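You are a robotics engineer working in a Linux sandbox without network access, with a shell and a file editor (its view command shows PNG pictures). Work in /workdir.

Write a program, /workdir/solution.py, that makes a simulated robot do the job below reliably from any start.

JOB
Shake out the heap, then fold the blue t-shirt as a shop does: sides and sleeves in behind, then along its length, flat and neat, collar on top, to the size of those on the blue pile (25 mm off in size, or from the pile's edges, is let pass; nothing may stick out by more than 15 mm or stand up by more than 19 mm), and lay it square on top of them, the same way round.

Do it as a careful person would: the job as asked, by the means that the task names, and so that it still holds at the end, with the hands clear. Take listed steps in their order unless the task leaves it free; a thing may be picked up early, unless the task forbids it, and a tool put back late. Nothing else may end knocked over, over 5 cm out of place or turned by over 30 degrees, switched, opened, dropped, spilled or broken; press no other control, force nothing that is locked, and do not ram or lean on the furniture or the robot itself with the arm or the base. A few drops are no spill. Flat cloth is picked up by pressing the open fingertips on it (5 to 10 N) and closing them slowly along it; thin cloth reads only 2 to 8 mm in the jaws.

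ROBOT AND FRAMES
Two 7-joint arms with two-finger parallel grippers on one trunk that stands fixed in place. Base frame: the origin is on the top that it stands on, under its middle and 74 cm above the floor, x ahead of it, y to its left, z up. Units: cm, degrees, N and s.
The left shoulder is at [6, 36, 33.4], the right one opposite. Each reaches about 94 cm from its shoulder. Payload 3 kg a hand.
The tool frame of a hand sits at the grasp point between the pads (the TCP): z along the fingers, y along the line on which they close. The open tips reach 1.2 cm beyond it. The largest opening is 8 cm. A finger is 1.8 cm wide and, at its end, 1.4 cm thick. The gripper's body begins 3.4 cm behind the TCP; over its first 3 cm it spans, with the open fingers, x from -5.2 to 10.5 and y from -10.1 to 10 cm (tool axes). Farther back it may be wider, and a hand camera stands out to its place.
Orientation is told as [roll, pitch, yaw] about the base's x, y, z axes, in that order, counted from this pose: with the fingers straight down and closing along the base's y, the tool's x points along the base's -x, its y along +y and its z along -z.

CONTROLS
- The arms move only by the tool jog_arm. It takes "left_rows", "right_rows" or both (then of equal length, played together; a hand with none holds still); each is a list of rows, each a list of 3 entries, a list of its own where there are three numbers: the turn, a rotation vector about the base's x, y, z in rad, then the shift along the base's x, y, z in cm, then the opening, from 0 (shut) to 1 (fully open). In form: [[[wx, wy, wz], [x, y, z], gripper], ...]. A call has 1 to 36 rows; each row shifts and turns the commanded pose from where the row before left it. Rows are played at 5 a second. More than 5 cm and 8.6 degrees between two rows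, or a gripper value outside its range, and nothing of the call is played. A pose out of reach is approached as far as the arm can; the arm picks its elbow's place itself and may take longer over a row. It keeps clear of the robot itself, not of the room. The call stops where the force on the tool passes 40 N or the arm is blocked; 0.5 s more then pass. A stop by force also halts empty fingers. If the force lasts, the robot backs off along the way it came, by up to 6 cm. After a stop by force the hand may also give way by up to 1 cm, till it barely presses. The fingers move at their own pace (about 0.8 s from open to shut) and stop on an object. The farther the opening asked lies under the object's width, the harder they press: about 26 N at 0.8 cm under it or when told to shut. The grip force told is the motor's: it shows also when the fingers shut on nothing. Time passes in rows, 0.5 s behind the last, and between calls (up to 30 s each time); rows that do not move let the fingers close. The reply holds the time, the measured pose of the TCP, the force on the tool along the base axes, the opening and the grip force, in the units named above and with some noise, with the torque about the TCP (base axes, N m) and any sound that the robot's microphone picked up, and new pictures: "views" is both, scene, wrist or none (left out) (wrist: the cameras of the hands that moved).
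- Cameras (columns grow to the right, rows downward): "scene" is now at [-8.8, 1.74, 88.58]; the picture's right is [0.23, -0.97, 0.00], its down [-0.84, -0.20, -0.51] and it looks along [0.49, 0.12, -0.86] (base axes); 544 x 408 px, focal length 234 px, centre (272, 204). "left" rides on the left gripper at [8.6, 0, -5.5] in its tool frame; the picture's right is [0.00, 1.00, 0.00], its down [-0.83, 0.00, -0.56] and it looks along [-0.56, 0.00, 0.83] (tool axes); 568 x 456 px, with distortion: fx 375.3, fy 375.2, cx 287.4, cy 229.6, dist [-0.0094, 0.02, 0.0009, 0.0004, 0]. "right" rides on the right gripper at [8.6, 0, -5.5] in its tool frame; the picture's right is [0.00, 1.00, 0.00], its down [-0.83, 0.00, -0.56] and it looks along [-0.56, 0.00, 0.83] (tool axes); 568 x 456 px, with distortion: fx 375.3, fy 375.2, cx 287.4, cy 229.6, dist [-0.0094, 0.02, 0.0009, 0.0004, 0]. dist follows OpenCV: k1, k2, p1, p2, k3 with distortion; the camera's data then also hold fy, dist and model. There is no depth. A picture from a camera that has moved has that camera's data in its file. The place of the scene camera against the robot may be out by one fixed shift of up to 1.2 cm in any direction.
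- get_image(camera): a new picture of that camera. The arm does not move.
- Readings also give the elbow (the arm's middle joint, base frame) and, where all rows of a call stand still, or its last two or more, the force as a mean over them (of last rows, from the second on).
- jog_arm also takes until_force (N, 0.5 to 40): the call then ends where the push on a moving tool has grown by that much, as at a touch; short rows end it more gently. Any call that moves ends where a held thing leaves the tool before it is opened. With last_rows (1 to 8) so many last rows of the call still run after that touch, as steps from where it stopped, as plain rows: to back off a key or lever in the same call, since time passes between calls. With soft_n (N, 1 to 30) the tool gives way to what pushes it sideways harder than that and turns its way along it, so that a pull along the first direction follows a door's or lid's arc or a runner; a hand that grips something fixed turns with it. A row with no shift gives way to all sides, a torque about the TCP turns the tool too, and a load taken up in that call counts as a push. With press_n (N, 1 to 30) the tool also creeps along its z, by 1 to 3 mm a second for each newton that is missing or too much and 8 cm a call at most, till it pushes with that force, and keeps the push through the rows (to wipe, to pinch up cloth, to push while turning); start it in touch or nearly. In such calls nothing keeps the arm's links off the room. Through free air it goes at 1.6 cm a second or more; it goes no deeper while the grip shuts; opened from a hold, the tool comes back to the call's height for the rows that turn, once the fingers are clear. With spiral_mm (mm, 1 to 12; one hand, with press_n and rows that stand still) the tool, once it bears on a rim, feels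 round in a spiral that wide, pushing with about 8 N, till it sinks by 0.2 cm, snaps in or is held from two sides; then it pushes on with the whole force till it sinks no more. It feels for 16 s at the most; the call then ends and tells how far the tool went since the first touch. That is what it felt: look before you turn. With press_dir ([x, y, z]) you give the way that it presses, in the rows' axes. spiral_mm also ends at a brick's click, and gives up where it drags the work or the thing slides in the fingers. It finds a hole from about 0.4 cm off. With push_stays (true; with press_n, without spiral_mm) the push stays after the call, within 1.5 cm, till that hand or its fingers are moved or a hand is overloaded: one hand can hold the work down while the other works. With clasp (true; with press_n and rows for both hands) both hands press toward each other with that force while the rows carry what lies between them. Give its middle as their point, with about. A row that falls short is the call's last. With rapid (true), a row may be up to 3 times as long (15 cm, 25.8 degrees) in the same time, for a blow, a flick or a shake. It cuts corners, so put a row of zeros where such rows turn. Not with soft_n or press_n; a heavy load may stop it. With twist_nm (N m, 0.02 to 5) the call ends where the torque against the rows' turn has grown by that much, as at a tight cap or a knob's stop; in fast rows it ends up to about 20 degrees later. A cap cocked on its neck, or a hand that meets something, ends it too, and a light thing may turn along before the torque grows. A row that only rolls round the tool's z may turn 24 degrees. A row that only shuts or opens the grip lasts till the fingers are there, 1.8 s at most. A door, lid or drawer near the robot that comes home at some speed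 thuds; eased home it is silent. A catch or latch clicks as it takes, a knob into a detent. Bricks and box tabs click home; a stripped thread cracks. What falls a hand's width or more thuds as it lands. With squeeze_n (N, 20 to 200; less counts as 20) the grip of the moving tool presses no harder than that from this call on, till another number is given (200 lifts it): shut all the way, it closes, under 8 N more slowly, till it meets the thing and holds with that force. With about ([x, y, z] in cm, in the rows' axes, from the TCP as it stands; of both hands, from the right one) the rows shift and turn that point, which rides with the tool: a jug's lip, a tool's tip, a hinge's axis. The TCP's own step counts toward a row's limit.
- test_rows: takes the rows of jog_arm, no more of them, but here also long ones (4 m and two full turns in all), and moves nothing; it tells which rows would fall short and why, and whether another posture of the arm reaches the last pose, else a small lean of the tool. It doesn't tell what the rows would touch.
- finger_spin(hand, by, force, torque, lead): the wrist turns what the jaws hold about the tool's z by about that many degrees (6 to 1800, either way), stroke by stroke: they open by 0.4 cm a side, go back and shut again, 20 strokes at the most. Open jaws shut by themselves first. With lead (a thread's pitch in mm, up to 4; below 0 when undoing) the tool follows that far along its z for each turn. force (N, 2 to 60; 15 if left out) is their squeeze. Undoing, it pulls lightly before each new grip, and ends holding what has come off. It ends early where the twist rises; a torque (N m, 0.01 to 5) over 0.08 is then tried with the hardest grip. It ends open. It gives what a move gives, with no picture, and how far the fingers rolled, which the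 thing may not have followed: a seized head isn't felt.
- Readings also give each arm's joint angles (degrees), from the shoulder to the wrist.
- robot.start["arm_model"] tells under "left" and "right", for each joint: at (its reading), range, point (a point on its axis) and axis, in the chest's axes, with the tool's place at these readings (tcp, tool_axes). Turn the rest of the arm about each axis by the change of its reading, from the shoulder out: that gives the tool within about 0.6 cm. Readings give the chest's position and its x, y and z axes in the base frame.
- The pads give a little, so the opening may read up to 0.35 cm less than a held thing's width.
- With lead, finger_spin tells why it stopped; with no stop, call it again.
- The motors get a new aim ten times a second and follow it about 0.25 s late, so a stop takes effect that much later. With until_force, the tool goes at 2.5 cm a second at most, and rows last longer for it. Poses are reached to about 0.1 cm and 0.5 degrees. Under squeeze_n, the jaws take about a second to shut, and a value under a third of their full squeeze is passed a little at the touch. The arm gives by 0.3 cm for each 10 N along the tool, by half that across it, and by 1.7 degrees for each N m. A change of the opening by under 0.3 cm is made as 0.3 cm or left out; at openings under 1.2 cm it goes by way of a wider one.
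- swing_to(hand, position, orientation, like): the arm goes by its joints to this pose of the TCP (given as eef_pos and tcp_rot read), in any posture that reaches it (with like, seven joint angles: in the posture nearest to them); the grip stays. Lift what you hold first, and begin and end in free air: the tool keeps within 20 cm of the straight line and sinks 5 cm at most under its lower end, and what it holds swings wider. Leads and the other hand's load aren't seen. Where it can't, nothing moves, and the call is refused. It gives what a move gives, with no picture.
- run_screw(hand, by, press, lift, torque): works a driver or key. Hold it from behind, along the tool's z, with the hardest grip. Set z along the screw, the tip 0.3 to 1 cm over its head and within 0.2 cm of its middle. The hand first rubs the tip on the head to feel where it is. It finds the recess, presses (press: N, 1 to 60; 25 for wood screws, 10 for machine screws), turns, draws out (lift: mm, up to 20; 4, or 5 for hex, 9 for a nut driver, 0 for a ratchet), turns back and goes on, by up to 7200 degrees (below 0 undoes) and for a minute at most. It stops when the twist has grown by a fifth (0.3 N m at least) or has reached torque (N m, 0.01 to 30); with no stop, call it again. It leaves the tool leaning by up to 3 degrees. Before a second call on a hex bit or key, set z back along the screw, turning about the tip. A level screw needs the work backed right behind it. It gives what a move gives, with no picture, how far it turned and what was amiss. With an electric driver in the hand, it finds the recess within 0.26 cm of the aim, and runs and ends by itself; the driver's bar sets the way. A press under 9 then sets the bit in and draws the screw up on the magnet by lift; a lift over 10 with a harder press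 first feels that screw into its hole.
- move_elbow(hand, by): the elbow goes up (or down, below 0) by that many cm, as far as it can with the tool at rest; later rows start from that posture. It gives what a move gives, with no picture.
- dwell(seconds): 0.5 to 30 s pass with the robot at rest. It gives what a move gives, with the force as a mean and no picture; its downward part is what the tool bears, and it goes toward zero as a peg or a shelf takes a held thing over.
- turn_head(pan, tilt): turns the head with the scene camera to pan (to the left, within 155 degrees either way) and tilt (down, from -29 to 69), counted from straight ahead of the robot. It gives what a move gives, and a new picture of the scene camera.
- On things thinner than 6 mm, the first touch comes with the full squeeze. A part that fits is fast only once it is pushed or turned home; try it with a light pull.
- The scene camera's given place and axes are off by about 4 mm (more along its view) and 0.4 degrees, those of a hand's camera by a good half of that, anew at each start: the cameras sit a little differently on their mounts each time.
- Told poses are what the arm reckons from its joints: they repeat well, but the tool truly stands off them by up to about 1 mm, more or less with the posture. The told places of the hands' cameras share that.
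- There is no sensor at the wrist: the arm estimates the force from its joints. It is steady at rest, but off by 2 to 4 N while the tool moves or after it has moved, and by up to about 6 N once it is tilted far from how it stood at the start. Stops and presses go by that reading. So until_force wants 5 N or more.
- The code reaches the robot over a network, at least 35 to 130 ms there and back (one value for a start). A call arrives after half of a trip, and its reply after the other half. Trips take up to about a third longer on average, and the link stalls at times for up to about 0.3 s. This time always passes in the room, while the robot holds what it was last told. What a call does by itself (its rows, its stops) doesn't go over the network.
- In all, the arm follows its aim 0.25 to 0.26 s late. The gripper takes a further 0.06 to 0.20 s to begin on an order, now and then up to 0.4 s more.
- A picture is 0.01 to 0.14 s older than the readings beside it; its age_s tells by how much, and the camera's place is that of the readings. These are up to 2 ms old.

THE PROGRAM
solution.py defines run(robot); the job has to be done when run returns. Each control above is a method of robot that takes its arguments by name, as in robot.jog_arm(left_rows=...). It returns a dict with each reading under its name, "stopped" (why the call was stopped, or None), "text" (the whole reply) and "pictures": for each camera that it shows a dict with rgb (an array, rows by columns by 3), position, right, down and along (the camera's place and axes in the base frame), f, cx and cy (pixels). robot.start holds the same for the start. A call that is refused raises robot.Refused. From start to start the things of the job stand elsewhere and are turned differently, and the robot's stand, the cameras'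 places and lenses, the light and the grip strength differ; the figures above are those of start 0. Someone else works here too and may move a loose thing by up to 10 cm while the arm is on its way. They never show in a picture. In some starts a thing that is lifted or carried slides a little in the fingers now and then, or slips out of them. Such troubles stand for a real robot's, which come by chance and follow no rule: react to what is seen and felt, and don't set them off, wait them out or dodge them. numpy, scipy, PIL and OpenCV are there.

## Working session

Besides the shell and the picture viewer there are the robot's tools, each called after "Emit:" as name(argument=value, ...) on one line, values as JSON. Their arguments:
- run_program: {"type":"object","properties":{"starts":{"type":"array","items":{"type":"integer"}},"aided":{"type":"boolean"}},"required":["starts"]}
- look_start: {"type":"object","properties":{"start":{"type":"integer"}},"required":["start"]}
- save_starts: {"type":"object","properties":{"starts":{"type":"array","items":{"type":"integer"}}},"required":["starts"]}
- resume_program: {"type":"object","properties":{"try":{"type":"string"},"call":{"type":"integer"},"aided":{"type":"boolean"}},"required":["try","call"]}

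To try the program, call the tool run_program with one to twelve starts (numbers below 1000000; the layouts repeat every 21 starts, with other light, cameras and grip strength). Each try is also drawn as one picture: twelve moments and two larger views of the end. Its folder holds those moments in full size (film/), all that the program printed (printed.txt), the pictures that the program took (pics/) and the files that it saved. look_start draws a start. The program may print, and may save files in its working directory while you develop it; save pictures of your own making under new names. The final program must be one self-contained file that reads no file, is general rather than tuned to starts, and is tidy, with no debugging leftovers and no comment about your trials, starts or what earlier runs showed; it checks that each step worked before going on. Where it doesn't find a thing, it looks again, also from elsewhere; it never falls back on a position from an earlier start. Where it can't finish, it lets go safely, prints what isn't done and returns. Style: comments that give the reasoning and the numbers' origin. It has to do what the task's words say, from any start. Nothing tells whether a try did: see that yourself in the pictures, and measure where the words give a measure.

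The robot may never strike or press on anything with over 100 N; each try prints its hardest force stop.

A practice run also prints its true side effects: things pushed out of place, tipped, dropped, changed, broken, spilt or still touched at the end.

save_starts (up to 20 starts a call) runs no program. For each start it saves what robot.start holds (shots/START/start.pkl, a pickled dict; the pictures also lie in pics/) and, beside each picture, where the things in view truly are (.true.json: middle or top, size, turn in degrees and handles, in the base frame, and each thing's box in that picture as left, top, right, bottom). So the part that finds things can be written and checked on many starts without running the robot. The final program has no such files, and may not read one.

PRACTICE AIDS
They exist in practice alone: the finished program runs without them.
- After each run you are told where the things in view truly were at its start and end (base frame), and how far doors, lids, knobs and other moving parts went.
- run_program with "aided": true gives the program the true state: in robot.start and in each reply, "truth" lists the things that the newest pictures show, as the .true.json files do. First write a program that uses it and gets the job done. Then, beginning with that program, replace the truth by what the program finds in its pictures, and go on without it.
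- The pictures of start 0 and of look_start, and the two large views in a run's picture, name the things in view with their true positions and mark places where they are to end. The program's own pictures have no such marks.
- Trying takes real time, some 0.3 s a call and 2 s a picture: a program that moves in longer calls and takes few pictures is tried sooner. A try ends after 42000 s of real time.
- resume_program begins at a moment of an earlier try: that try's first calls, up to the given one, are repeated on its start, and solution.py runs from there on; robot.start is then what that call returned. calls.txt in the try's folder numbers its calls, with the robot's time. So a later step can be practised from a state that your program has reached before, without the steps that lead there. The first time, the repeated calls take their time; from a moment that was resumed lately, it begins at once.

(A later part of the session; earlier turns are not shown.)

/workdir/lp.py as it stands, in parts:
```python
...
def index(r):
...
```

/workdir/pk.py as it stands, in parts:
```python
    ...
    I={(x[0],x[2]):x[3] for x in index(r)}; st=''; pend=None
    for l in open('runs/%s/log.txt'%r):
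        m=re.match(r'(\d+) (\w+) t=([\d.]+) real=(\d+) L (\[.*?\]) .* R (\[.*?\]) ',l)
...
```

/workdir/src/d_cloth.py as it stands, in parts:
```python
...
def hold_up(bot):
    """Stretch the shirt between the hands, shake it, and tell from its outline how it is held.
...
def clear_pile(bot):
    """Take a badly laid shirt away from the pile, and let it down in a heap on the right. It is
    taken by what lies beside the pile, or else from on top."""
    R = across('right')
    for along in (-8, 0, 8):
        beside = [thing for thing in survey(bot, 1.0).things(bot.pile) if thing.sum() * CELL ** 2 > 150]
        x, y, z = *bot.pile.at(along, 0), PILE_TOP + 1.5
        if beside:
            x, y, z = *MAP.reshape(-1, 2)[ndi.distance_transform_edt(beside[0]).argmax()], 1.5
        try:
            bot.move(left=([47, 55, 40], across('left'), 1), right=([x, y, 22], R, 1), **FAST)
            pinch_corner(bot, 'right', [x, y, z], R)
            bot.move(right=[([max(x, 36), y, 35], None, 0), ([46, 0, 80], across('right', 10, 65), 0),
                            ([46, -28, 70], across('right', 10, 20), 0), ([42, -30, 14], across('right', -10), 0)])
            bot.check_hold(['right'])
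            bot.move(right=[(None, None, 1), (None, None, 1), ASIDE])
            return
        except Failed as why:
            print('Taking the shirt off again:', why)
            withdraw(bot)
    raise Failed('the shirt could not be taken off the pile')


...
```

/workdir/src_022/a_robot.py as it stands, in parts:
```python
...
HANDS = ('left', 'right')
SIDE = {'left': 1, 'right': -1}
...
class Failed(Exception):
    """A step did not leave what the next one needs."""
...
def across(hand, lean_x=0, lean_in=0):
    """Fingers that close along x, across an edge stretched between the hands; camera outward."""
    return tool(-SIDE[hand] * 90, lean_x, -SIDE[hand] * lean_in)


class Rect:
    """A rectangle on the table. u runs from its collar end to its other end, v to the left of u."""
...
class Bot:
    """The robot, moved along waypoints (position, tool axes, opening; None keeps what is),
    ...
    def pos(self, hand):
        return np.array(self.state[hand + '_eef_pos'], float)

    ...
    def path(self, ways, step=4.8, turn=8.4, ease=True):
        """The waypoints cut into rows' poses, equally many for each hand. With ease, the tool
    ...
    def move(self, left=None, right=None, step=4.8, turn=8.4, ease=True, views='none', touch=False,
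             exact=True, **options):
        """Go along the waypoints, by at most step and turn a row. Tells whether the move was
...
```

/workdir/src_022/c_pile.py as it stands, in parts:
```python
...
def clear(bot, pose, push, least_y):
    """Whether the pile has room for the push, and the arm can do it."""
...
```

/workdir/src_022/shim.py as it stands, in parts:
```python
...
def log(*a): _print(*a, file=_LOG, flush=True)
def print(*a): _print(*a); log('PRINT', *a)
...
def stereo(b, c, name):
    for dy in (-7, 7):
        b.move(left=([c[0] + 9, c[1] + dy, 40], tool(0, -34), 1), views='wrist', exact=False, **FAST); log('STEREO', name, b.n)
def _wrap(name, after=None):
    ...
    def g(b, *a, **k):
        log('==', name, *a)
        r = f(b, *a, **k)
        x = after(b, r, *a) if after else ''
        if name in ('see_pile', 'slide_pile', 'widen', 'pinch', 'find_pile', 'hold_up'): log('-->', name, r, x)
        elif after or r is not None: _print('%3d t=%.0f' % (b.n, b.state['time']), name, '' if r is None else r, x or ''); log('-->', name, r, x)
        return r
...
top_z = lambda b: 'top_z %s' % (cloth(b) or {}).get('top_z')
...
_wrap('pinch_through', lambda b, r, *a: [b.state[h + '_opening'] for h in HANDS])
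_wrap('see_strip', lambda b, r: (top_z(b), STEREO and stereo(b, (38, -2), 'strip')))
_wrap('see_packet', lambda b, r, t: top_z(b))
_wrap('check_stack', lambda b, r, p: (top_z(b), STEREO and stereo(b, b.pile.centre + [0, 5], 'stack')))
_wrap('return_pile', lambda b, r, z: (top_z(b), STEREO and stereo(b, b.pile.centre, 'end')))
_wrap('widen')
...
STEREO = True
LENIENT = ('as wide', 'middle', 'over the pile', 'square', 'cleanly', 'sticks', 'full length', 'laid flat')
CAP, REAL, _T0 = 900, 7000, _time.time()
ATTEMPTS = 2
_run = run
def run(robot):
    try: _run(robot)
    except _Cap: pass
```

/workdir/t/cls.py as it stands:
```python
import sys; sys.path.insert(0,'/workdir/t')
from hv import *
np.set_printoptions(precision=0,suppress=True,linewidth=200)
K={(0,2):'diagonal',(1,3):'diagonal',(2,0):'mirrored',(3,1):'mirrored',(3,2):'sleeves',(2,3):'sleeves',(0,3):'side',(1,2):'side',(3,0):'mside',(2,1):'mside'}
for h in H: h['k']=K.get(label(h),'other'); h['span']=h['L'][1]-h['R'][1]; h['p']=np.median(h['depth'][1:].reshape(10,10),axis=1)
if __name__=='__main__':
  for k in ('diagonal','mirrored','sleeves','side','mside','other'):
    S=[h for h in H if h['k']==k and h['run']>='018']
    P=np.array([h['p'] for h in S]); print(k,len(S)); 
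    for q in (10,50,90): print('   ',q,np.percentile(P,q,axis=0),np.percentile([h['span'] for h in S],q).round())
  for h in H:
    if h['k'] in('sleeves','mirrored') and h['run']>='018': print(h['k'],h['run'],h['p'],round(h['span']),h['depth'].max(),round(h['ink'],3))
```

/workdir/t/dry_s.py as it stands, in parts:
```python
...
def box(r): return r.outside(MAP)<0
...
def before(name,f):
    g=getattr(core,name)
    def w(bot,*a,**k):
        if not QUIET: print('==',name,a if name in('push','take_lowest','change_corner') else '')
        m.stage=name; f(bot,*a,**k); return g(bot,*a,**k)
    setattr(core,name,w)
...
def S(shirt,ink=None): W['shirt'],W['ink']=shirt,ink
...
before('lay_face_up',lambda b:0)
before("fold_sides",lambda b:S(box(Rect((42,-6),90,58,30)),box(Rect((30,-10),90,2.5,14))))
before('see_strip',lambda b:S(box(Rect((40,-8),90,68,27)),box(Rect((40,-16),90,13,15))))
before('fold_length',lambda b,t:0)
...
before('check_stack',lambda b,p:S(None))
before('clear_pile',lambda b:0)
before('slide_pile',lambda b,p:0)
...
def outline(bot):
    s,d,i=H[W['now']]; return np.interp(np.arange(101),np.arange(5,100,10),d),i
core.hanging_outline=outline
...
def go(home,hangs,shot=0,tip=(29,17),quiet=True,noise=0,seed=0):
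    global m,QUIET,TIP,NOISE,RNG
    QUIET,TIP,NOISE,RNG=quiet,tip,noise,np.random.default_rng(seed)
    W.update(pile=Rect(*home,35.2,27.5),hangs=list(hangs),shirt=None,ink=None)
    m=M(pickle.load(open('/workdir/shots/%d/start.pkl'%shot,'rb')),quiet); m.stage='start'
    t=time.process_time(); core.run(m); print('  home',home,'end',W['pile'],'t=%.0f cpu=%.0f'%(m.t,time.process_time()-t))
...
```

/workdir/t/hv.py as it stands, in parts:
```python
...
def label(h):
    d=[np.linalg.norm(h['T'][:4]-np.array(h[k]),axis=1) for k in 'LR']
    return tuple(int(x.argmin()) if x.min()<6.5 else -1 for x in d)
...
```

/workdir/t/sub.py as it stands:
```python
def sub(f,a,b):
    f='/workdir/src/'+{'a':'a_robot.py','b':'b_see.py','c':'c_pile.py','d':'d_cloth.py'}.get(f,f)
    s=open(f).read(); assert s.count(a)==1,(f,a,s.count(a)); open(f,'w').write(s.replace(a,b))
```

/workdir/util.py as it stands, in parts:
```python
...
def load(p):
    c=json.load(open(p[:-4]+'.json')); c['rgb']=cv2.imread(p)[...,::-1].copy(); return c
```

View /tmp/m.png

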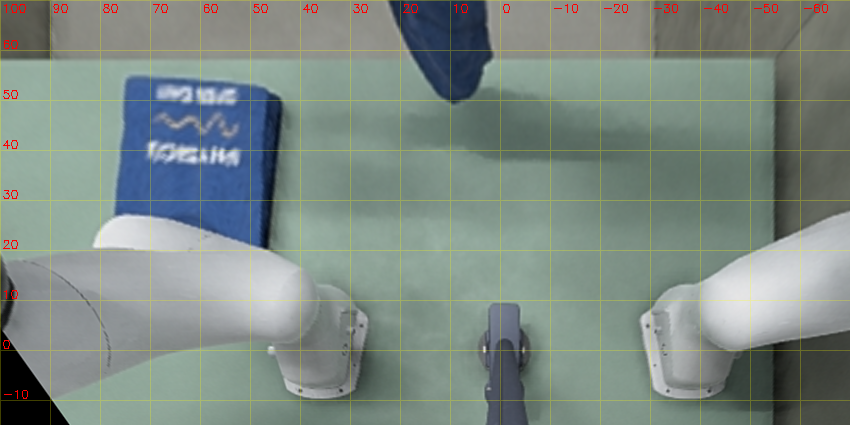

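```bash
cd /workdir/t; python3 - <<'E'
from sub import sub
sub('d',"([46, -28, 70], across('right', 10, 20), 0), ([42, -30, 14], across('right', -10), 0)])","([38, -24, 68], across('right', 0, 30), 0), ([40, -28, 14], across('right', -10), 0)])")
s=open('dry_s.py').read()
s=s.replace("return np.interp(np.arange(101),np.arange(5,100,10),d),i","return np.array(d,float)[np.minimum(np.arange(101)//10,9)],i")
s=s.replace("S(box(Rect((42,-6),90,58,30)),box(Rect((30,-10),90,2.5,14)))","S(box(Rect((38.5,-6),90,58,30)),box(Rect((27,-10),90,2.5,14)))")
s=s.replace("before('see_strip',lambda b:S(box(Rect((40,-8),90,68,27))","before('see_strip',lambda b:S(box(Rect((40,-8),90,68,25))")
s=s.replace("before('clear_pile',lambda b:0)","before('clear_pile',lambda b:S(box(Rect((42,-8),90,30,25))) if BESIDE else 0)\nBESIDE=0\nFAIL=[]\ndef chk(b,p):\n    if FAIL: FAIL.pop(); raise core.Failed('forced')\nbefore('check_stack',chk)")
open('dry_s.py','w').write(s)
E
cd ..; ./mk; cd t; python3 -c "
import dry_s
from dry_s import *
go(((35.1,51.9),1.7),['diagonal','sleeves','diagonal','side'],noise=0.4)
print('--- other'); go(((33,60),-10),['short','other','mirrored','sleeves-','diagonal','side-','diagonal','side'],noise=0.4,shot=6)
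print('--- fail'); FAIL.append(1); go(((35.1,51.9),1.7),['diagonal','sleeves','diagonal','side']*2,noise=0.4)
print('--- fail beside'); FAIL.append(1); dry_s.BESIDE=1; go(((35.1,51.9),1.7),['diagonal','sleeves','diagonal','side']*2,noise=0.4,tip=(30,-38))
" 2>&1 | cut -c1-220
```

```text
   push [90.  13.  -2.2 33.8] -> Rect(33.0 65.0 a=36.3 35.2x27.5)
   push [270.   17.   -2.9  22.1] -> Rect(43.5 51.0 a=58.7 35.2x27.5)
   push [-180.    26.5    5.3   31.1] -> Rect(42.0 24.4 a=89.2 35.2x27.5)
   push [  0.   17.    0.  -22.1] -> Rect(44.9 40.7 a=67.1 35.2x27.5)
   push [ 90.   21.   -3.6 -44.9] -> Rect(31.8 58.0 a=20.8 35.2x27.5)
   push [-90.    6.5   1.3 -18.5] -> Rect(33.9 51.6 a=1.3 35.2x27.5)
The shirt lies folded on the pile.
  home ((35.1, 51.9), 1.7) end Rect(33.9 51.6 a=1.3 35.2x27.5) t=264 cpu=15
--- other
fold_length    t=238 left [29. -5.  3.] q [ 55  27  -3 145 -41 -10 -86] min x 15 min y -8 q4 145 Q6 
fold_length    t=240 left [29. -4. 12.] q [ 13  12  39 152 -30   4 -99] min x 17 min y 9 q4 152 Q6 
   push [90.   7.  -1.2 18.2] -> Rect(34.2 67.0 a=9.2 35.2x27.5)
   push [270.   17.    0.   44.2] -> Rect(43.1 52.3 a=54.1 35.2x27.5)
   push [-180.    27.4    5.5   35.7] -> Rect(40.4 24.9 a=89.2 35.2x27.5)
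   push [  0.   17.   -2.9 -22.1] -> Rect(46.3 40.7 a=67.1 35.2x27.5)
   push [ 90.  10.   0. -26.] -> Rect(37.3 46.5 a=39.6 35.2x27.5)
   push [270.    7.    1.2 -18.2] -> Rect(41.6 40.8 a=20.8 35.2x27.5)
   push [ 90.   17.    0.  -22.1] -> Rect(38.8 57.9 a=-1.3 35.2x27.5)
   push [180.    6.1  -1.2  -8.2] -> Rect(33.4 59.4 a=-8.7 35.2x27.5)
The shirt lies folded on the pile.
  home ((33, 60), -10) end Rect(33.4 59.4 a=-8.7 35.2x27.5) t=380 cpu=22
--- fail
   push [90.  13.  -2.2 33.8] -> Rect(33.0 65.0 a=36.3 35.2x27.5)
   push [270.   17.   -2.9  22.1] -> Rect(43.5 51.0 a=58.7 35.2x27.5)
   push [-180.    26.5    5.3   31.1] -> Rect(42.0 24.4 a=89.2 35.2x27.5)
clear_pile    t=239 right [ 40. -28.  14.] q [ 12  -7   0 159   4  38 -80] min x -7 min y -41 q4 159 WALL 
Attempt 1 failed: forced
   push [  0.   17.    0.  -22.1] -> Rect(44.9 40.7 a=67.1 35.2x27.5)
   push [ 90.   21.   -3.6 -44.9] -> Rect(31.7 58.0 a=21.0 35.2x27.5)
   push [-90.    6.6   1.3 -19.4] -> Rect(34.0 51.6 a=1.3 35.2x27.5)
fold_length    t=439 left [29. -5.  3.] q [ 55  27  -3 145 -41 -10 -87] min x 15 min y -8 q4 145 Q6 
fold_length    t=441 left [29. -4. 12.] q [  14   12   39  153  -30    4 -100] min x 17 min y 9 q4 153 Q6 
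   push [90.  17.   0.  44.2] -> Rect(27.3 67.8 a=45.5 35.2x27.5)
   push [270.   17.   -2.9  22.1] -> Rect(40.5 55.8 a=68.2 35.2x27.5)
   push [-180.    31.1    6.2   21.8] -> Rect(41.0 24.1 a=89.1 35.2x27.5)
   push [  0.   17.    0.  -22.1] -> Rect(44.1 40.6 a=67.3 35.2x27.5)
   push [ 90.   21.   -3.6 -44.9] -> Rect(31.4 57.8 a=22.6 35.2x27.5)
   push [270.   13.    0.  -16.9] -> Rect(34.7 45.3 a=6.1 35.2x27.5)
   push [90.   6.5  0.2 -4.8] -> Rect(33.7 51.7 a=2.4 35.2x27.5)
The shirt lies folded on the pile.
  home ((35.1, 51.9), 1.7) end Rect(33.7 51.7 a=2.4 35.2x27.5) t=575 cpu=30
--- fail beside
   push [90.  13.  -2.2 33.8] -> Rect(33.0 65.0 a=36.3 35.2x27.5)
   push [270.   17.   -2.9  22.1] -> Rect(43.5 51.0 a=58.7 35.2x27.5)
   push [-180.    26.5    5.3   31.1] -> Rect(42.0 24.4 a=89.2 35.2x27.5)
clear_pile    t=240 right [ 40. -28.  14.] q [ 13  -7  -1 159   3  38 -80] min x -7 min y -41 q4 159 WALL 
Attempt 1 failed: forced
   push [  0.   17.    0.  -22.1] -> Rect(44.9 40.9 a=67.1 35.2x27.5)
   push [ 90.   21.   -3.6 -44.9] -> Rect(31.7 58.2 a=21.0 35.2x27.5)
   push [-90.    6.7   1.3 -19.4] -> Rect(34.1 51.6 a=1.3 35.2x27.5)
fold_length    t=440 left [29. -5.  3.] q [ 55  27  -3 145 -41 -10 -87] min x 15 min y -8 q4 145 Q6 
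fold_length    t=442 left [29. -4. 12.] q [  14   12   39  153  -30    4 -100] min x 17 min y 9 q4 153 Q6 
   push [90.  17.   0.  44.2] -> Rect(27.3 67.7 a=45.7 35.2x27.5)
   push [270.   17.    0.   22.1] -> Rect(42.1 58.2 a=68.4 35.2x27.5)
   push [-180.    33.7    6.1   21.2] -> Rect(42.4 23.9 a=89.1 35.2x27.5)
   push [  0.   21.    3.6 -27.3] -> Rect(43.8 44.9 a=61.9 35.2x27.5)
   push [ 90.   21.   -3.6 -44.9] -> Rect(32.7 63.2 a=17.1 35.2x27.5)
   push [-90.   11.4  -0.4 -15.2] -> Rect(34.2 51.9 a=2.1 35.2x27.5)
The shirt lies folded on the pile.
  home ((35.1, 51.9), 1.7) end Rect(34.2 51.9 a=2.1 35.2x27.5) t=566 cpu=30
```

```bash
cd /workdir/t; python3 - <<'E'
from sub import sub
sub('d',"([40, -28, 14], across('right', -10), 0)])","([40, -24, 14], across('right', -25), 0)])")
import pickle,glob
for s in range(21):
    p=pickle.load(open('/workdir/shots/%d/start.pkl'%s,'rb')); print(s,p['left_eef_pos'],p['right_eef_pos'])
print(p['arm_model']['left']['range'])
E
cd ..; head -2 runs/022_start23/log.txt runs/022_start25/log.txt| cut -c1-200; grep -n "Q6" mock.py
```

```text
0 [53.16, 16.31, 36.15] [50.32, -29.66, 34.34]
1 [55.67, 18.3, 28.32] [54.78, -24.42, 32.1]
2 [65.76, 18.39, 27.83] [54.44, -30.81, 37.46]
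3 [61.87, 24.09, 31.91] [52.66, -23.93, 30.22]
4 [60.64, 17.97, 34.04] [62.52, -31.22, 29.82]
5 [61.38, 15.09, 34.85] [55.02, -38.13, 35.56]
6 [51.68, 11.26, 30.35] [56.13, -38.83, 29.81]
7 [60.96, 21.51, 36.22] [56.37, -35.29, 28.21]
8 [58.47, 13.11, 35.33] [56.15, -30.33, 34.91]
9 [52.8, 18.01, 28.82] [51.75, -26.42, 34.29]
10 [64.96, 12.4, 34.23] [56.66, -31.38, 33.55]
11 [59.56, 22.26, 38.15] [52.62, -34.55, 33.73]
12 [52.62, 10.54, 36.07] [54.48, -36.72, 36.14]
13 [64.41, 13.2, 28.15] [46.57, -26.5, 34.92]
14 [62.16, 18.76, 30.88] [50.06, -23.21, 35.34]
15 [53.8, 10.79, 31.27] [57.62, -29.31, 27.87]
16 [51.02, 14.19, 30.09] [52.13, -24.84, 32.97]
17 [63.96, 14.31, 29.81] [59.01, -27.17, 29.2]
18 [54.14, 18.34, 36.46] [55.07, -26.57, 31.44]
19 [56.36, 19.99, 38.49] [57.76, -25.8, 29.56]
==> runs/022_start23/log.txt <==
1 turn_head t=1.1 real=1 L [58.52, 23.5, 36.33] [0, 0, 0] 7.99 F [0.0, 0.2, 0.3] E [13, 34, 65] R [58.8, -37.57, 31.19] [0, 0, 0] 7.99 F [0.1, -0.3, 0.1] E [13, -36, 65] 
   pic scene 65210

==> runs/022_start25/log.txt <==
1 turn_head t=1.1 real=1 L [65.99, 15.89, 30.08] [0, 0, 0] 7.99 F [0.1, 0.1, -0.1] E [22, 31, 61] R [49.63, -27.96, 30.76] [0, 0, 0] 7.99 F [0.0, 0.0, 0.0] E [5, -36, 66] 
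   pic scene 66610
37:            flags=('SHORT %.1f '%worst[h] if worst[h]>0.3 else '')+('WALL ' if e[:,0].min()<-12 or e[::2,1].min()<-40.5 or e[:,1].min()<-46 else '')+('GAP %.1f %d %d '%gap if gap[0]<3 else '')+('Q6 ' if q[:,5].min()<-10 else '')Traceback (most recent call last):
  File "<stdin>", line 5, in <module>
FileNotFoundError: [Errno 2] No such file or directory: '/workdir/shots/20/start.pkl'
```

```bash
cd /workdir/t; python3 - <<'E'
from sub import sub
sub('shim.py',"(top_z(b), STEREO and stereo(b, (38, -2), 'strip'))","top_z(b)")
sub('shim.py',"(top_z(b), STEREO and stereo(b, b.pile.centre + [0, 5], 'stack'))","top_z(b)")
sub('shim.py',"(top_z(b), STEREO and stereo(b, b.pile.centre, 'end'))","(top_z(b), STEREO and z > 5 and stereo(b, b.pile.centre, 'end'))")
sub('shim.py',"        log('==', name, *a)\n","        log('==', name, *a)\n        if name in ('fold_sides', 'fold_length', 'draw_onto_pile', 'pick_up', 'take_lowest'): b.stage = name\n        if name in ('see_strip', 'check_stack') and FORCE == [name]: f(b, *a, **k); FORCE.clear(); raise Failed('forced')\n")
sub('shim.py',"LENIENT = ('as wide', 'middle', 'over the pile', 'square', 'cleanly', 'sticks', 'full length', 'laid flat')\nCAP, REAL, _T0 = 900, 7000, _time.time()","""LENIENT = ()
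CAP, REAL, _T0 = 1600, 11500, _time.time()
FORCE = []
_check = Bot.check_hold
def _slip(s, hands=HANDS):
    if FORCE == [getattr(s, 'stage', '')] and min(s.pos(h)[2] for h in HANDS) > 20:
        h = 'left' if FORCE.pop() == 'fold_length' else 'right'
        print('forced slip', h); s.move(**{h: [(None, None, 0.6)] * 3})
    _check(s, hands)
Bot.check_hold = _slip""")
sub('shim.py',"def run(robot):\n","""def run(robot):
    FORCE[:] = [k for x, k in ((53.16, 'check_stack'), (61.87, 'see_strip'), (52.62, 'draw_onto_pile'), (62.16, 'fold_length'), (56.36, 'fold_sides')) if abs(robot.start['left_eef_pos'][0] - x) < 0.035]
    print('FORCE', FORCE)
""")
E
cd ..; ./mk src/shim.py; cd t; python3 -c "
import dry_s
from dry_s import *
for shot in (0,3,12,14,19,5):
    print('---',shot); go(((35.1,51.9),1.7),['diagonal','sleeves','diagonal','side']*2,noise=0.4,shot=shot)
" 2>&1 | grep -v "   push\|Q6" | cut -c1-160 | grep -v "^ *[0-9]* t="
```

```text
--- 0
FORCE ['check_stack']
clear_pile    t=240 right [ 40. -24.  14.] q [ 17   2   0 146   8  56 -80] min x -5 min y -41 q4 147 WALL 
Attempt 1 failed: forced
The shirt lies folded on the pile.
  home ((35.1, 51.9), 1.7) end Rect(33.9 51.7 a=2.8 35.2x27.5) t=577 cpu=31
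--- 3
FORCE ['see_strip']
Attempt 1 failed: forced
The shirt lies folded on the pile.
  home ((35.1, 51.9), 1.7) end Rect(33.9 51.6 a=1.3 35.2x27.5) t=401 cpu=17
--- 12
FORCE ['draw_onto_pile']
forced slip right
Attempt 1 failed: the right hand has no cloth
The shirt lies folded on the pile.
  home ((35.1, 51.9), 1.7) end Rect(33.7 51.7 a=2.4 35.2x27.5) t=568 cpu=30
--- 14
FORCE ['fold_length']
forced slip left
Attempt 1 failed: the left hand has no cloth
The shirt lies folded on the pile.
  home ((35.1, 51.9), 1.7) end Rect(33.9 51.6 a=1.3 35.2x27.5) t=399 cpu=18
--- 19
FORCE ['fold_sides']
forced slip right
Attempt 1 failed: the right hand has no cloth
The shirt lies folded on the pile.
  home ((35.1, 51.9), 1.7) end Rect(33.9 51.6 a=1.3 35.2x27.5) t=377 cpu=16
--- 5
FORCE []
The shirt lies folded on the pile.
  home ((35.1, 51.9), 1.7) end Rect(33.9 51.6 a=1.3 35.2x27.5) t=266 cpu=15
```

```bash
cd /workdir; cat > t/cls3.py <<'E'
import sys; sys.path.insert(0,'/workdir/t')
from cls import *
from collections import Counter
class B:
    def pos(s,h): return np.array([47,30*core.SIDE[h],60.])
    def move(s,**k): pass
core.shake=lambda *a,**k:0
C=Counter()
for h in H:
    if h['run']<'019': continue
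    long=abs(h['R'][2]-h['L'][2])<3
    L=open('runs/%s/log.txt'%h['run']).read(); seg=L[:L.index(h['line'])]; span=float(re.findall(r'--> widen ([\d.]+)',seg)[-1])
    core.widen=lambda b,s:span; core.hanging_outline=lambda b:(h['depth'],h['ink'])
    r=core.hold_up(B())[0]; C[h['k'],r]+=1
    if not r.startswith(h['k']): print(h['run'],h['n'],label(h),h['k'],'->',r,round(span),h['p'])
print(C)
E
./mk; python3 t/cls3.py; ./mk src/shim.py; rm -rf src_023; cp -r src src_023
```

```text
020_start6 25 (0, 2) diagonal -> sleeves 77 [ 0.  5. 51. 51. 52. 54. 50. 48.  2.  0.]
020_start9 107 (1, 2) side -> other 57 [22. 24. 28. 41. 52. 50. 50. 50. 46. 39.]
021_start0 56 (3, 0) mside -> other 52 [20. 31. 40. 46. 46. 50. 60. 60. 38. 42.]
021_start18 24 (3, 0) mside -> other 61 [ 1. 51. 56. 61. 65. 68. 67. 48. 46. 49.]
021_start9 16 (3, 2) sleeves -> other 71 [ 7. 15. 20. 26. 30. 25. 19. 12.  6.  4.]
021_start9 31 (3, 2) sleeves -> other 77 [ 8. 16. 24. 30. 30. 23. 17. 10.  6.  2.]
022_start22 16 (0, 2) diagonal -> other 69 [ 2. 12. 18. 24. 30. 26. 19. 12.  6.  3.]
022_start22 49 (3, 0) mside -> other 48 [12. 26. 36. 41. 45. 48. 50. 50. 46. 30.]
022_start22 57 (3, -1) other -> sleeves 61 [ 6.  9. 20. 42. 44. 44. 43. 42. 40. 40.]
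022_start22 65 (0, -1) other -> diagonal 68 [ 4. 11. 36. 36. 31. 26. 18.  9.  4.  2.]
022_start29 74 (0, 2) diagonal -> other 74 [ 0.  2. 14. 26. 28. 28. 27. 20. 14.  4.]
022_start29 82 (1, 2) side -> other 59 [38. 31. 27. 22. 18. 17. 15. 13.  9.  4.]
Counter({('diagonal', 'diagonal'): 48, ('side', 'side, front'): 29, ('sleeves', 'sleeves'): 24, ('other', 'other'): 19, ('mirrored', 'mirrored'): 5, ('mside', 'other'): 3, ('side', 'other'): 2, ('side', 'side, back'): 2, ('sleeves', 'other'): 2, ('diagonal', 'other'): 2, ('diagonal', 'sleeves'): 1, ('other', 'sleeves'): 1, ('other', 'diagonal'): 1})
```

Emit:
run_program(starts=[0,3,12,14,19,22,29,31,25,37,27,34], aided=true)

```text
start 0: the program ran to its end; ended at 679 s after 227 calls; force stops 1, the hardest at 52 N; side effects: open day tee is still touched; picture: runs/023_start0/film.png
truly, at the start (base frame, cm): blue t-shirt middle [43.8, 10.8, 4.4], its own corners (two of the hem, then the upper outer ends) [[42.9, 20.2, 0.4], [45.6, 9.8, 0.2], [31.2, 18.9, 1.2], [49.7, 17.7, 0.1]], the middle of its top edge [40.6, -0.1, 0.5], 12% lying open
truly, at the end (base frame, cm): blue t-shirt middle [46.6, 2.9, 46.7], its own corners (two of the hem, then the upper outer ends) [[48.1, 29.1, 15.9], [47.9, -16.1, 13.7], [47.2, -38.2, 59.3], [46.9, 37.5, 59.6]], the middle of its top edge [49.7, -0.3, 49.8], 11% lying open
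FORCE ['check_stack']
  7 t=18 pick_up right 
 44 t=143 fold_line {'left': array([42. , 18.5]), 'right': array([ 35. , -35.8])} 
 49 t=155 pinch_through {'left': 0, 'right': 0} [0.38, 0.2]
flare 1.75
flare 0.5
 58 t=183 see_strip (Rect(42.0 -20.4 a=90.6 35.5x26.0), array([-3.1, -0. ])) top_z 4.7
 67 t=212 pinch_through {'left': 0, 'right': 1} [0.7, 0.49]
 74 t=228 see_packet Rect(41.4 0.9 a=95.9 0.0x27.9) top_z 5.6
100 t=297 see_packet Rect(41.4 1.0 a=96.5 0.0x27.9) top_z 5.6
105 t=314 pinch_through {'left': 0, 'right': 0} [0.61, 0.99]
Attempt 1 failed: stopped in row 13 (left hand): the arm was blocked (arm near the other arm); the commanded pose is now the measured one
155 t=447 return_pile  ('top_z 14.2', False)
160 t=464 pick_up right 
CAP

start 3: the program ran to its end; ended at 685 s after 236 calls; force stops 1, the hardest at 47 N; side effects: none; picture: runs/023_start3/film.png
truly, at the start (base frame, cm): blue t-shirt middle [43.8, 10.8, 4.4], its own corners (two of the hem, then the upper outer ends) [[42.9, 20.2, 0.4], [45.6, 9.8, 0.2], [31.2, 18.9, 1.2], [49.7, 17.7, 0.1]], the middle of its top edge [40.6, -0.1, 0.5], 12% lying open
truly, at the end (base frame, cm): blue t-shirt middle [35.9, 51.6, 5.8], its own corners (two of the hem, then the upper outer ends) [[20.3, 48.7, 5.4], [21.3, 54.9, 5.7], [28.3, 46.4, 5.5], [29.8, 58.2, 6.2]], the middle of its top edge [18.7, 49.4, 5.0], 28% lying open; folded blue t-shirt middle [34.1, 52.0, 3.7], turned 90.0 degrees; folded blue t-shirt middle [33.6, 51.7, 1.7], turned 88.0 degrees; shirt board middle [32.6, 50.7, 0.4], turned 94.0 degrees
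FORCE ['see_strip']
  7 t=16 pick_up right 
 44 t=130 fold_line {'left': array([42., 23.]), 'right': array([ 34. , -34.2])} 
 53 t=153 pinch_through {'left': 1, 'right': 0} [0.41, 0.33]
flare 3.5
flare 1.0
Attempt 1 failed: forced
 72 t=207 pick_up left 
130 t=401 fold_line {'left': array([43. , 20.5]), 'right': array([ 33.2, -36.2])} 
134 t=414 pinch_through {'left': 0, 'right': 0} [0.37, 0.33]
flare 0.25
139 t=431 see_strip (Rect(40.9 -23.9 a=89.6 35.7x24.5), array([ 1.7, -0.5])) top_z 3.1
144 t=449 pinch_through {'left': 0, 'right': 0} [0.78, 0.67]
151 t=465 see_packet Rect(40.4 -2.7 a=88.6 0.0x26.2) top_z 4.0
171 t=525 see_packet Rect(40.3 -2.6 a=89.3 0.0x26.4) top_z 4.0
177 t=540 pinch_through {'left': 0, 'right': 0} [0.78, 0.81]
183 t=554 check_stack  top_z 7.9
236 t=685 return_pile  ('top_z 7.9', None)
The shirt lies folded on the pile.

start 12: the program ran to its end; ended at 694 s after 227 calls; force stops 0; side effects: open day tee is still touched; picture: runs/023_start12/film.png
truly, at the start (base frame, cm): blue t-shirt middle [43.8, 10.8, 4.4], its own corners (two of the hem, then the upper outer ends) [[42.9, 20.2, 0.4], [45.6, 9.8, 0.2], [31.2, 18.9, 1.2], [49.7, 17.7, 0.1]], the middle of its top edge [40.6, -0.1, 0.5], 12% lying open
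truly, at the end (base frame, cm): blue t-shirt middle [41.8, -9.7, 0.8], its own corners (two of the hem, then the upper outer ends) [[44.9, 21.3, 0.2], [39.3, 22.8, 0.2], [47.5, -21.2, 0.1], [35.8, -26.5, 1.3]], the middle of its top edge [39.1, -37.2, 0.2], 45% lying open; green ball middle [34.0, 11.2, -32.5], turned 90.0 degrees; green ball middle [34.0, 16.6, -32.5], turned 90.0 degrees; red ball middle [34.0, 22.0, -32.5], turned 90.0 degrees
FORCE ['draw_onto_pile']
  7 t=17 pick_up right 
 43 t=148 fold_line {'left': array([43.8, 22.8]), 'right': array([ 35.8, -34.8])} 
 47 t=158 pinch_through {'left': 0, 'right': 0} [0.37, 0.3]
flare 0.5
 53 t=174 see_strip (Rect(41.0 -23.2 a=89.4 35.5x25.5), array([1.3, 1.6])) top_z 2.5
 58 t=190 pinch_through {'left': 0, 'right': 0} [0.76, 0.64]
 66 t=210 see_packet Rect(41.1 -2.4 a=89.3 0.0x27.1) top_z 4.6
 94 t=280 see_packet Rect(41.1 -2.4 a=89.3 0.0x27.1) top_z 4.6
100 t=298 pinch_through {'left': 0, 'right': 0} [0.81, 0.78]
forced slip right
Attempt 1 failed: the right hand has no cloth
144 t=413 return_pile  ('top_z 13.4', False)
149 t=430 pick_up right 
214 t=658 fold_line {'left': array([43.3, 22.5]), 'right': array([ 36. , -33.8])} 
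218 t=668 pinch_through {'left': 0, 'right': 0} [0.37, 0.32]
flare 0.5
223 t=683 see_strip (Rect(41.3 -24.1 a=88.4 35.5x25.5), array([1.8, 0.8])) top_z 2.3
CAP

start 14: the program ran to its end; ended at 615 s after 204 calls; force stops 1, the hardest at 57 N; side effects: shirt board was pushed out of place; open day tee is still touched; picture: runs/023_start14/film.png
truly, at the start (base frame, cm): blue t-shirt middle [43.8, 10.8, 4.4], its own corners (two of the hem, then the upper outer ends) [[42.9, 20.2, 0.4], [45.6, 9.8, 0.2], [31.2, 18.9, 1.2], [49.7, 17.7, 0.1]], the middle of its top edge [40.6, -0.1, 0.5], 12% lying open
truly, at the end (base frame, cm): blue t-shirt middle [40.7, 24.8, 6.1], its own corners (two of the hem, then the upper outer ends) [[41.0, 10.9, 6.2], [35.1, 10.5, 5.6], [48.6, 20.0, 5.7], [36.2, 16.7, 6.5]], the middle of its top edge [38.9, 7.9, 4.9], 25% lying open; folded blue t-shirt middle [41.4, 22.0, 1.7], turned 177.0 degrees; shirt board middle [41.0, 24.3, 0.4], turned 172.0 degrees; folded blue t-shirt middle [41.1, 22.5, 3.7], turned -180.0 degrees
FORCE ['fold_length']
  7 t=18 pick_up right 
 44 t=133 fold_line {'left': array([40.8, 23.2]), 'right': array([ 36.5, -33.8])} 
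 49 t=143 pinch_through {'left': 0, 'right': 0} [0.33, 0.34]
flare 0.0
 55 t=160 see_strip (Rect(41.1 -22.4 a=90.0 35.3x24.8), array([1.8, 1.4])) top_z 2.4
 60 t=177 pinch_through {'left': 0, 'right': 0} [0.67, 0.67]
forced slip left
Attempt 1 failed: the left hand has no cloth
148 t=460 fold_line {'left': array([41. , 22.8]), 'right': array([ 36.8, -32.8])} 
152 t=469 pinch_through {'left': 0, 'right': 0} [0.33, 0.33]
flare 0.25
157 t=485 see_strip (Rect(41.0 -23.2 a=89.4 35.3x25.3), array([0.5, 0.6])) top_z 2.5
162 t=499 pinch_through {'left': 0, 'right': 0} [0.65, 0.56]
169 t=520 see_packet Rect(40.9 -2.7 a=88.6 0.0x25.8) top_z 4.7
195 t=590 see_packet Rect(41.0 -2.7 a=88.6 0.0x25.9) top_z 4.7
201 t=608 pinch_through {'left': 0, 'right': 0} [0.8, 1.03]
CAP

start 19: the program ran to its end; ended at 437 s after 139 calls; force stops 0; side effects: none; picture: runs/023_start19/film.png
truly, at the start (base frame, cm): blue t-shirt middle [43.8, 10.8, 4.4], its own corners (two of the hem, then the upper outer ends) [[42.9, 20.2, 0.4], [45.6, 9.8, 0.2], [31.2, 18.9, 1.2], [49.7, 17.7, 0.1]], the middle of its top edge [40.6, -0.1, 0.5], 12% lying open
truly, at the end (base frame, cm): blue t-shirt middle [44.5, 32.3, 4.2], its own corners (two of the hem, then the upper outer ends) [[39.3, 42.5, 0.2], [41.2, 40.7, 0.2], [45.5, 24.7, 0.1], [52.5, 36.4, 5.1]], the middle of its top edge [49.1, 39.9, 0.2], 13% lying open
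FORCE ['fold_sides']
  7 t=21 pick_up right 
 44 t=150 fold_line {'left': array([43.5, 21. ]), 'right': array([ 35.2, -35.5])} 
 48 t=160 pinch_through {'left': 0, 'right': 0} [0.36, 0.31]
forced slip right
Attempt 1 failed: the right hand has no cloth
Attempt 2 failed: the shirt could not be shaken out
Not done: the shirt is not folded and laid on the pile

start 22: the program ran to its end; ended at 476 s after 146 calls; force stops 1, the hardest at 52 N; side effects: open day tee is still touched; picture: runs/023_start22/film.png
truly, at the start (base frame, cm): blue t-shirt middle [39.2, 9.2, 4.4], its own corners (two of the hem, then the upper outer ends) [[40.1, -0.2, 0.4], [37.4, 10.2, 0.2], [51.8, 1.1, 1.2], [33.3, 2.3, 0.1]], the middle of its top edge [42.4, 20.1, 0.5], 12% lying open
truly, at the end (base frame, cm): blue t-shirt middle [30.7, -12.4, 5.1], its own corners (two of the hem, then the upper outer ends) [[30.8, -2.3, 0.1], [27.1, 23.9, 0.2], [44.1, 5.6, 0.3], [27.7, -32.0, 22.5]], the middle of its top edge [42.7, -30.5, 0.2], 36% lying open
FORCE []
  7 t=19 pick_up right 
Taking hold again: the left hand has no cloth
Attempt 1 failed: the shirt could not be shaken out
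CAP

start 29: the program ran to its end; ended at 641 s after 229 calls; force stops 1, the hardest at 55 N; side effects: none; picture: runs/023_start29/film.png
truly, at the start (base frame, cm): blue t-shirt middle [43.8, 10.8, 4.4], its own corners (two of the hem, then the upper outer ends) [[42.9, 20.2, 0.4], [45.6, 9.8, 0.2], [31.2, 18.9, 1.2], [49.7, 17.7, 0.1]], the middle of its top edge [40.6, -0.1, 0.5], 12% lying open
truly, at the end (base frame, cm): blue t-shirt middle [44.6, 5.9, 1.8], its own corners (two of the hem, then the upper outer ends) [[41.0, 25.6, 0.2], [34.9, 35.4, 0.8], [48.8, 7.7, 0.1], [30.5, -23.4, 0.3]], the middle of its top edge [51.8, -10.8, 0.2], 35% lying open
FORCE []
  7 t=19 pick_up right 
 44 t=136 fold_line {'left': array([43.8, 22. ]), 'right': array([ 33.8, -34.2])} 
 48 t=149 pinch_through {'left': 0, 'right': 0} [0.32, 0.28]
flare 0.5
 54 t=166 see_strip (Rect(41.0 -22.3 a=90.0 35.4x25.0), array([ 1.5, -0.3])) top_z 3.4
 59 t=182 pinch_through {'left': 0, 'right': 0} [0.8, 0.64]
 66 t=196 see_packet Rect(40.8 -1.2 a=88.6 0.0x26.5) top_z 3.8
 94 t=266 see_packet Rect(40.9 -1.2 a=88.6 0.0x26.4) top_z 3.8
100 t=279 pinch_through {'left': 0, 'right': 0} [0.84, 0.8]
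FLAW the shirt sticks out over the pile
Attempt 1 failed: the shirt sticks out over the pile
141 t=381 return_pile  ('top_z 9.1', False)
147 t=392 pick_up right 
Attempt 2 failed: the shirt could not be shaken out
Not done: the shirt is not folded and laid on the pile

start 31: the program ran to its end; ended at 416 s after 144 calls; force stops 1, the hardest at 60 N; side effects: none; picture: runs/023_start31/film.png
truly, at the start (base frame, cm): blue t-shirt middle [43.8, 10.8, 4.4], its own corners (two of the hem, then the upper outer ends) [[42.9, 20.2, 0.4], [45.6, 9.8, 0.2], [31.2, 18.9, 1.2], [49.7, 17.7, 0.1]], the middle of its top edge [40.6, -0.1, 0.5], 12% lying open
truly, at the end (base frame, cm): blue t-shirt middle [35.2, 49.2, 5.9], its own corners (two of the hem, then the upper outer ends) [[22.4, 46.7, 6.1], [20.2, 58.7, 5.5], [29.0, 42.8, 6.2], [26.8, 51.6, 6.0]], the middle of its top edge [17.4, 51.5, 4.9], 29% lying open; folded blue t-shirt middle [33.9, 48.9, 3.7], turned 90.0 degrees; folded blue t-shirt middle [33.3, 48.7, 1.7], turned 87.0 degrees; shirt board middle [32.3, 49.2, 0.4], turned 94.0 degrees
FORCE []
  7 t=21 pick_up right 
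 44 t=152 fold_line {'left': array([43. , 21.5]), 'right': array([ 35.8, -34. ])} 
 49 t=161 pinch_through {'left': 0, 'right': 0} [0.43, 0.34]
flare 0.5
 55 t=179 see_strip (Rect(42.1 -21.2 a=90.6 35.4x24.8), array([1.5, 0.4])) top_z 3.0
 60 t=196 pinch_through {'left': 0, 'right': 0} [0.81, 0.5]
 67 t=212 see_packet Rect(41.7 -0.3 a=91.4 0.0x26.5) top_z 4.5
 87 t=271 see_packet Rect(41.7 -0.3 a=91.4 0.0x26.5) top_z 4.5
 93 t=289 pinch_through {'left': 0, 'right': 0} [0.68, 0.84]
 99 t=303 check_stack  top_z 8.2
144 t=416 return_pile  ('top_z 8.1', None)
The shirt lies folded on the pile.

start 25: the program ran to its end; ended at 416 s after 152 calls; force stops 0; side effects: none; picture: runs/023_start25/film.png
truly, at the start (base frame, cm): blue t-shirt middle [43.8, 10.8, 4.4], its own corners (two of the hem, then the upper outer ends) [[42.9, 20.2, 0.4], [45.6, 9.8, 0.2], [31.2, 18.9, 1.2], [49.7, 17.7, 0.1]], the middle of its top edge [40.6, -0.1, 0.5], 12% lying open
truly, at the end (base frame, cm): blue t-shirt middle [36.6, 56.2, 5.9], its own corners (two of the hem, then the upper outer ends) [[24.2, 55.7, 5.5], [20.3, 64.2, 5.2], [32.8, 51.6, 6.3], [29.1, 58.7, 6.9]], the middle of its top edge [20.3, 63.6, 5.5], 27% lying open; folded blue t-shirt middle [33.9, 56.7, 3.7], turned 84.0 degrees; folded blue t-shirt middle [33.4, 56.8, 1.7], turned 81.0 degrees; shirt board middle [36.6, 55.9, 0.4], turned 85.0 degrees
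FORCE []
  7 t=18 pick_up right 
 44 t=136 fold_line {'left': array([42.8, 20.5]), 'right': array([ 36.8, -35.8])} 
 48 t=153 pinch_through {'left': 0, 'right': 0} [0.34, 0.36]
flare 0.75
 54 t=170 see_strip (Rect(41.4 -23.4 a=89.9 35.8x24.8), array([1.9, 2.4])) top_z 2.8
 59 t=182 pinch_through {'left': 0, 'right': 0} [0.77, 0.62]
 66 t=196 see_packet Rect(41.2 -2.7 a=91.4 0.0x26.6) top_z 4.6
100 t=285 see_packet Rect(41.1 -2.5 a=91.4 0.0x26.7) top_z 4.6
106 t=298 pinch_through {'left': 0, 'right': 0} [0.72, 0.79]
112 t=312 check_stack  top_z 8.3
152 t=416 return_pile  ('top_z 8.3', None)
The shirt lies folded on the pile.

start 37: the program ran to its end; ended at 370 s after 134 calls; force stops 1, the hardest at 53 N; side effects: none; picture: runs/023_start37/film.png
truly, at the start (base frame, cm): blue t-shirt middle [43.8, 10.8, 4.4], its own corners (two of the hem, then the upper outer ends) [[42.9, 20.2, 0.4], [45.6, 9.8, 0.2], [31.2, 18.9, 1.2], [49.7, 17.7, 0.1]], the middle of its top edge [40.6, -0.1, 0.5], 12% lying open
truly, at the end (base frame, cm): blue t-shirt middle [36.7, 61.2, 5.9], its own corners (two of the hem, then the upper outer ends) [[22.9, 57.9, 5.5], [21.2, 64.3, 5.8], [31.7, 53.2, 6.2], [29.3, 65.1, 6.2]], the middle of its top edge [19.2, 60.3, 4.9], 27% lying open; folded blue t-shirt middle [34.2, 62.2, 3.7], turned 94.0 degrees; folded blue t-shirt middle [33.9, 61.5, 1.7], turned 91.0 degrees; shirt board middle [32.8, 60.9, 0.4], turned 98.0 degrees
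FORCE []
  7 t=16 pick_up right 
 44 t=141 fold_line {'left': array([41. , 23.2]), 'right': array([ 33.2, -32. ])} 
 49 t=152 pinch_through {'left': 0, 'right': 0} [0.43, 0.26]
flare 0.5
 55 t=170 see_strip (Rect(40.5 -23.2 a=89.6 35.5x23.8), array([2. , 1.2])) top_z 2.6
 60 t=182 pinch_through {'left': 0, 'right': 0} [0.65, 0.61]
 67 t=198 see_packet Rect(40.6 -2.7 a=88.5 0.0x25.4) top_z 4.6
 93 t=268 see_packet Rect(40.6 -2.7 a=88.5 0.0x25.4) top_z 4.6
 99 t=286 pinch_through {'left': 0, 'right': 0} [0.72, 0.79]
105 t=300 check_stack  top_z 8.4
134 t=370 return_pile  ('top_z 8.4', None)
The shirt lies folded on the pile.

start 27: the program ran to its end; ended at 452 s after 145 calls; force stops 1, the hardest at 48 N; side effects: none; picture: runs/023_start27/film.png
truly, at the start (base frame, cm): blue t-shirt middle [39.2, 9.2, 4.4], its own corners (two of the hem, then the upper outer ends) [[40.1, -0.2, 0.4], [37.4, 10.2, 0.2], [51.8, 1.1, 1.2], [33.3, 2.3, 0.1]], the middle of its top edge [42.4, 20.1, 0.5], 12% lying open
truly, at the end (base frame, cm): blue t-shirt middle [44.5, 12.7, 2.3], its own corners (two of the hem, then the upper outer ends) [[44.5, 32.0, 2.9], [47.4, 26.3, 0.1], [37.4, -12.9, 1.3], [40.0, 8.2, 0.6]], the middle of its top edge [51.8, -2.0, 0.3], 23% lying open
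FORCE []
  7 t=16 pick_up right 
 35 t=122 fold_line {'left': array([41.5, 24. ]), 'right': array([ 34.5, -30.8])} 
 41 t=134 pinch_through {'left': 0, 'right': 0} [0.44, 0.31]
flare 4.0
flare 4.0
flare 2.75
FLAW a corner sticks out at the side
Attempt 1 failed: a corner sticks out at the side
 62 t=198 pick_up right 
Attempt 2 failed: the shirt could not be shaken out
Not done: the shirt is not folded and laid on the pile

start 34: the program ran to its end; ended at 401 s after 137 calls; force stops 0; side effects: none; picture: runs/023_start34/film.png
truly, at the start (base frame, cm): blue t-shirt middle [39.2, 9.2, 4.4], its own corners (two of the hem, then the upper outer ends) [[40.1, -0.2, 0.4], [37.4, 10.2, 0.2], [51.8, 1.1, 1.2], [33.3, 2.3, 0.1]], the middle of its top edge [42.4, 20.1, 0.5], 12% lying open
truly, at the end (base frame, cm): blue t-shirt middle [35.6, 59.8, 5.8], its own corners (two of the hem, then the upper outer ends) [[22.9, 59.6, 5.6], [22.8, 66.8, 5.7], [31.8, 53.8, 5.8], [26.3, 63.2, 5.8]], the middle of its top edge [17.7, 61.5, 4.9], 29% lying open; folded blue t-shirt middle [33.1, 60.2, 3.7], turned 87.0 degrees; folded blue t-shirt middle [32.6, 60.2, 1.7], turned 85.0 degrees; shirt board middle [34.7, 60.0, 0.4], turned 95.0 degrees
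FORCE []
  7 t=17 pick_up right 
 35 t=124 fold_line {'left': array([43.3, 22. ]), 'right': array([ 35.2, -35.2])} 
 40 t=136 pinch_through {'left': 0, 'right': 0} [0.34, 0.32]
flare 0.25
 45 t=152 see_strip (Rect(40.5 -23.0 a=88.7 35.9x25.3), array([1.2, 0.9])) top_z 2.3
 50 t=168 pinch_through {'left': 0, 'right': 0} [0.75, 0.7]
 58 t=188 see_packet Rect(40.9 -1.5 a=87.3 0.0x26.9) top_z 4.3
 86 t=264 see_packet Rect(40.9 -1.5 a=87.3 0.0x26.9) top_z 4.3
 92 t=278 pinch_through {'left': 0, 'right': 0} [0.78, 0.79]
 98 t=290 check_stack  top_z 8.2
137 t=401 return_pile  ('top_z 8.2', None)
The shirt lies folded on the pile.
```

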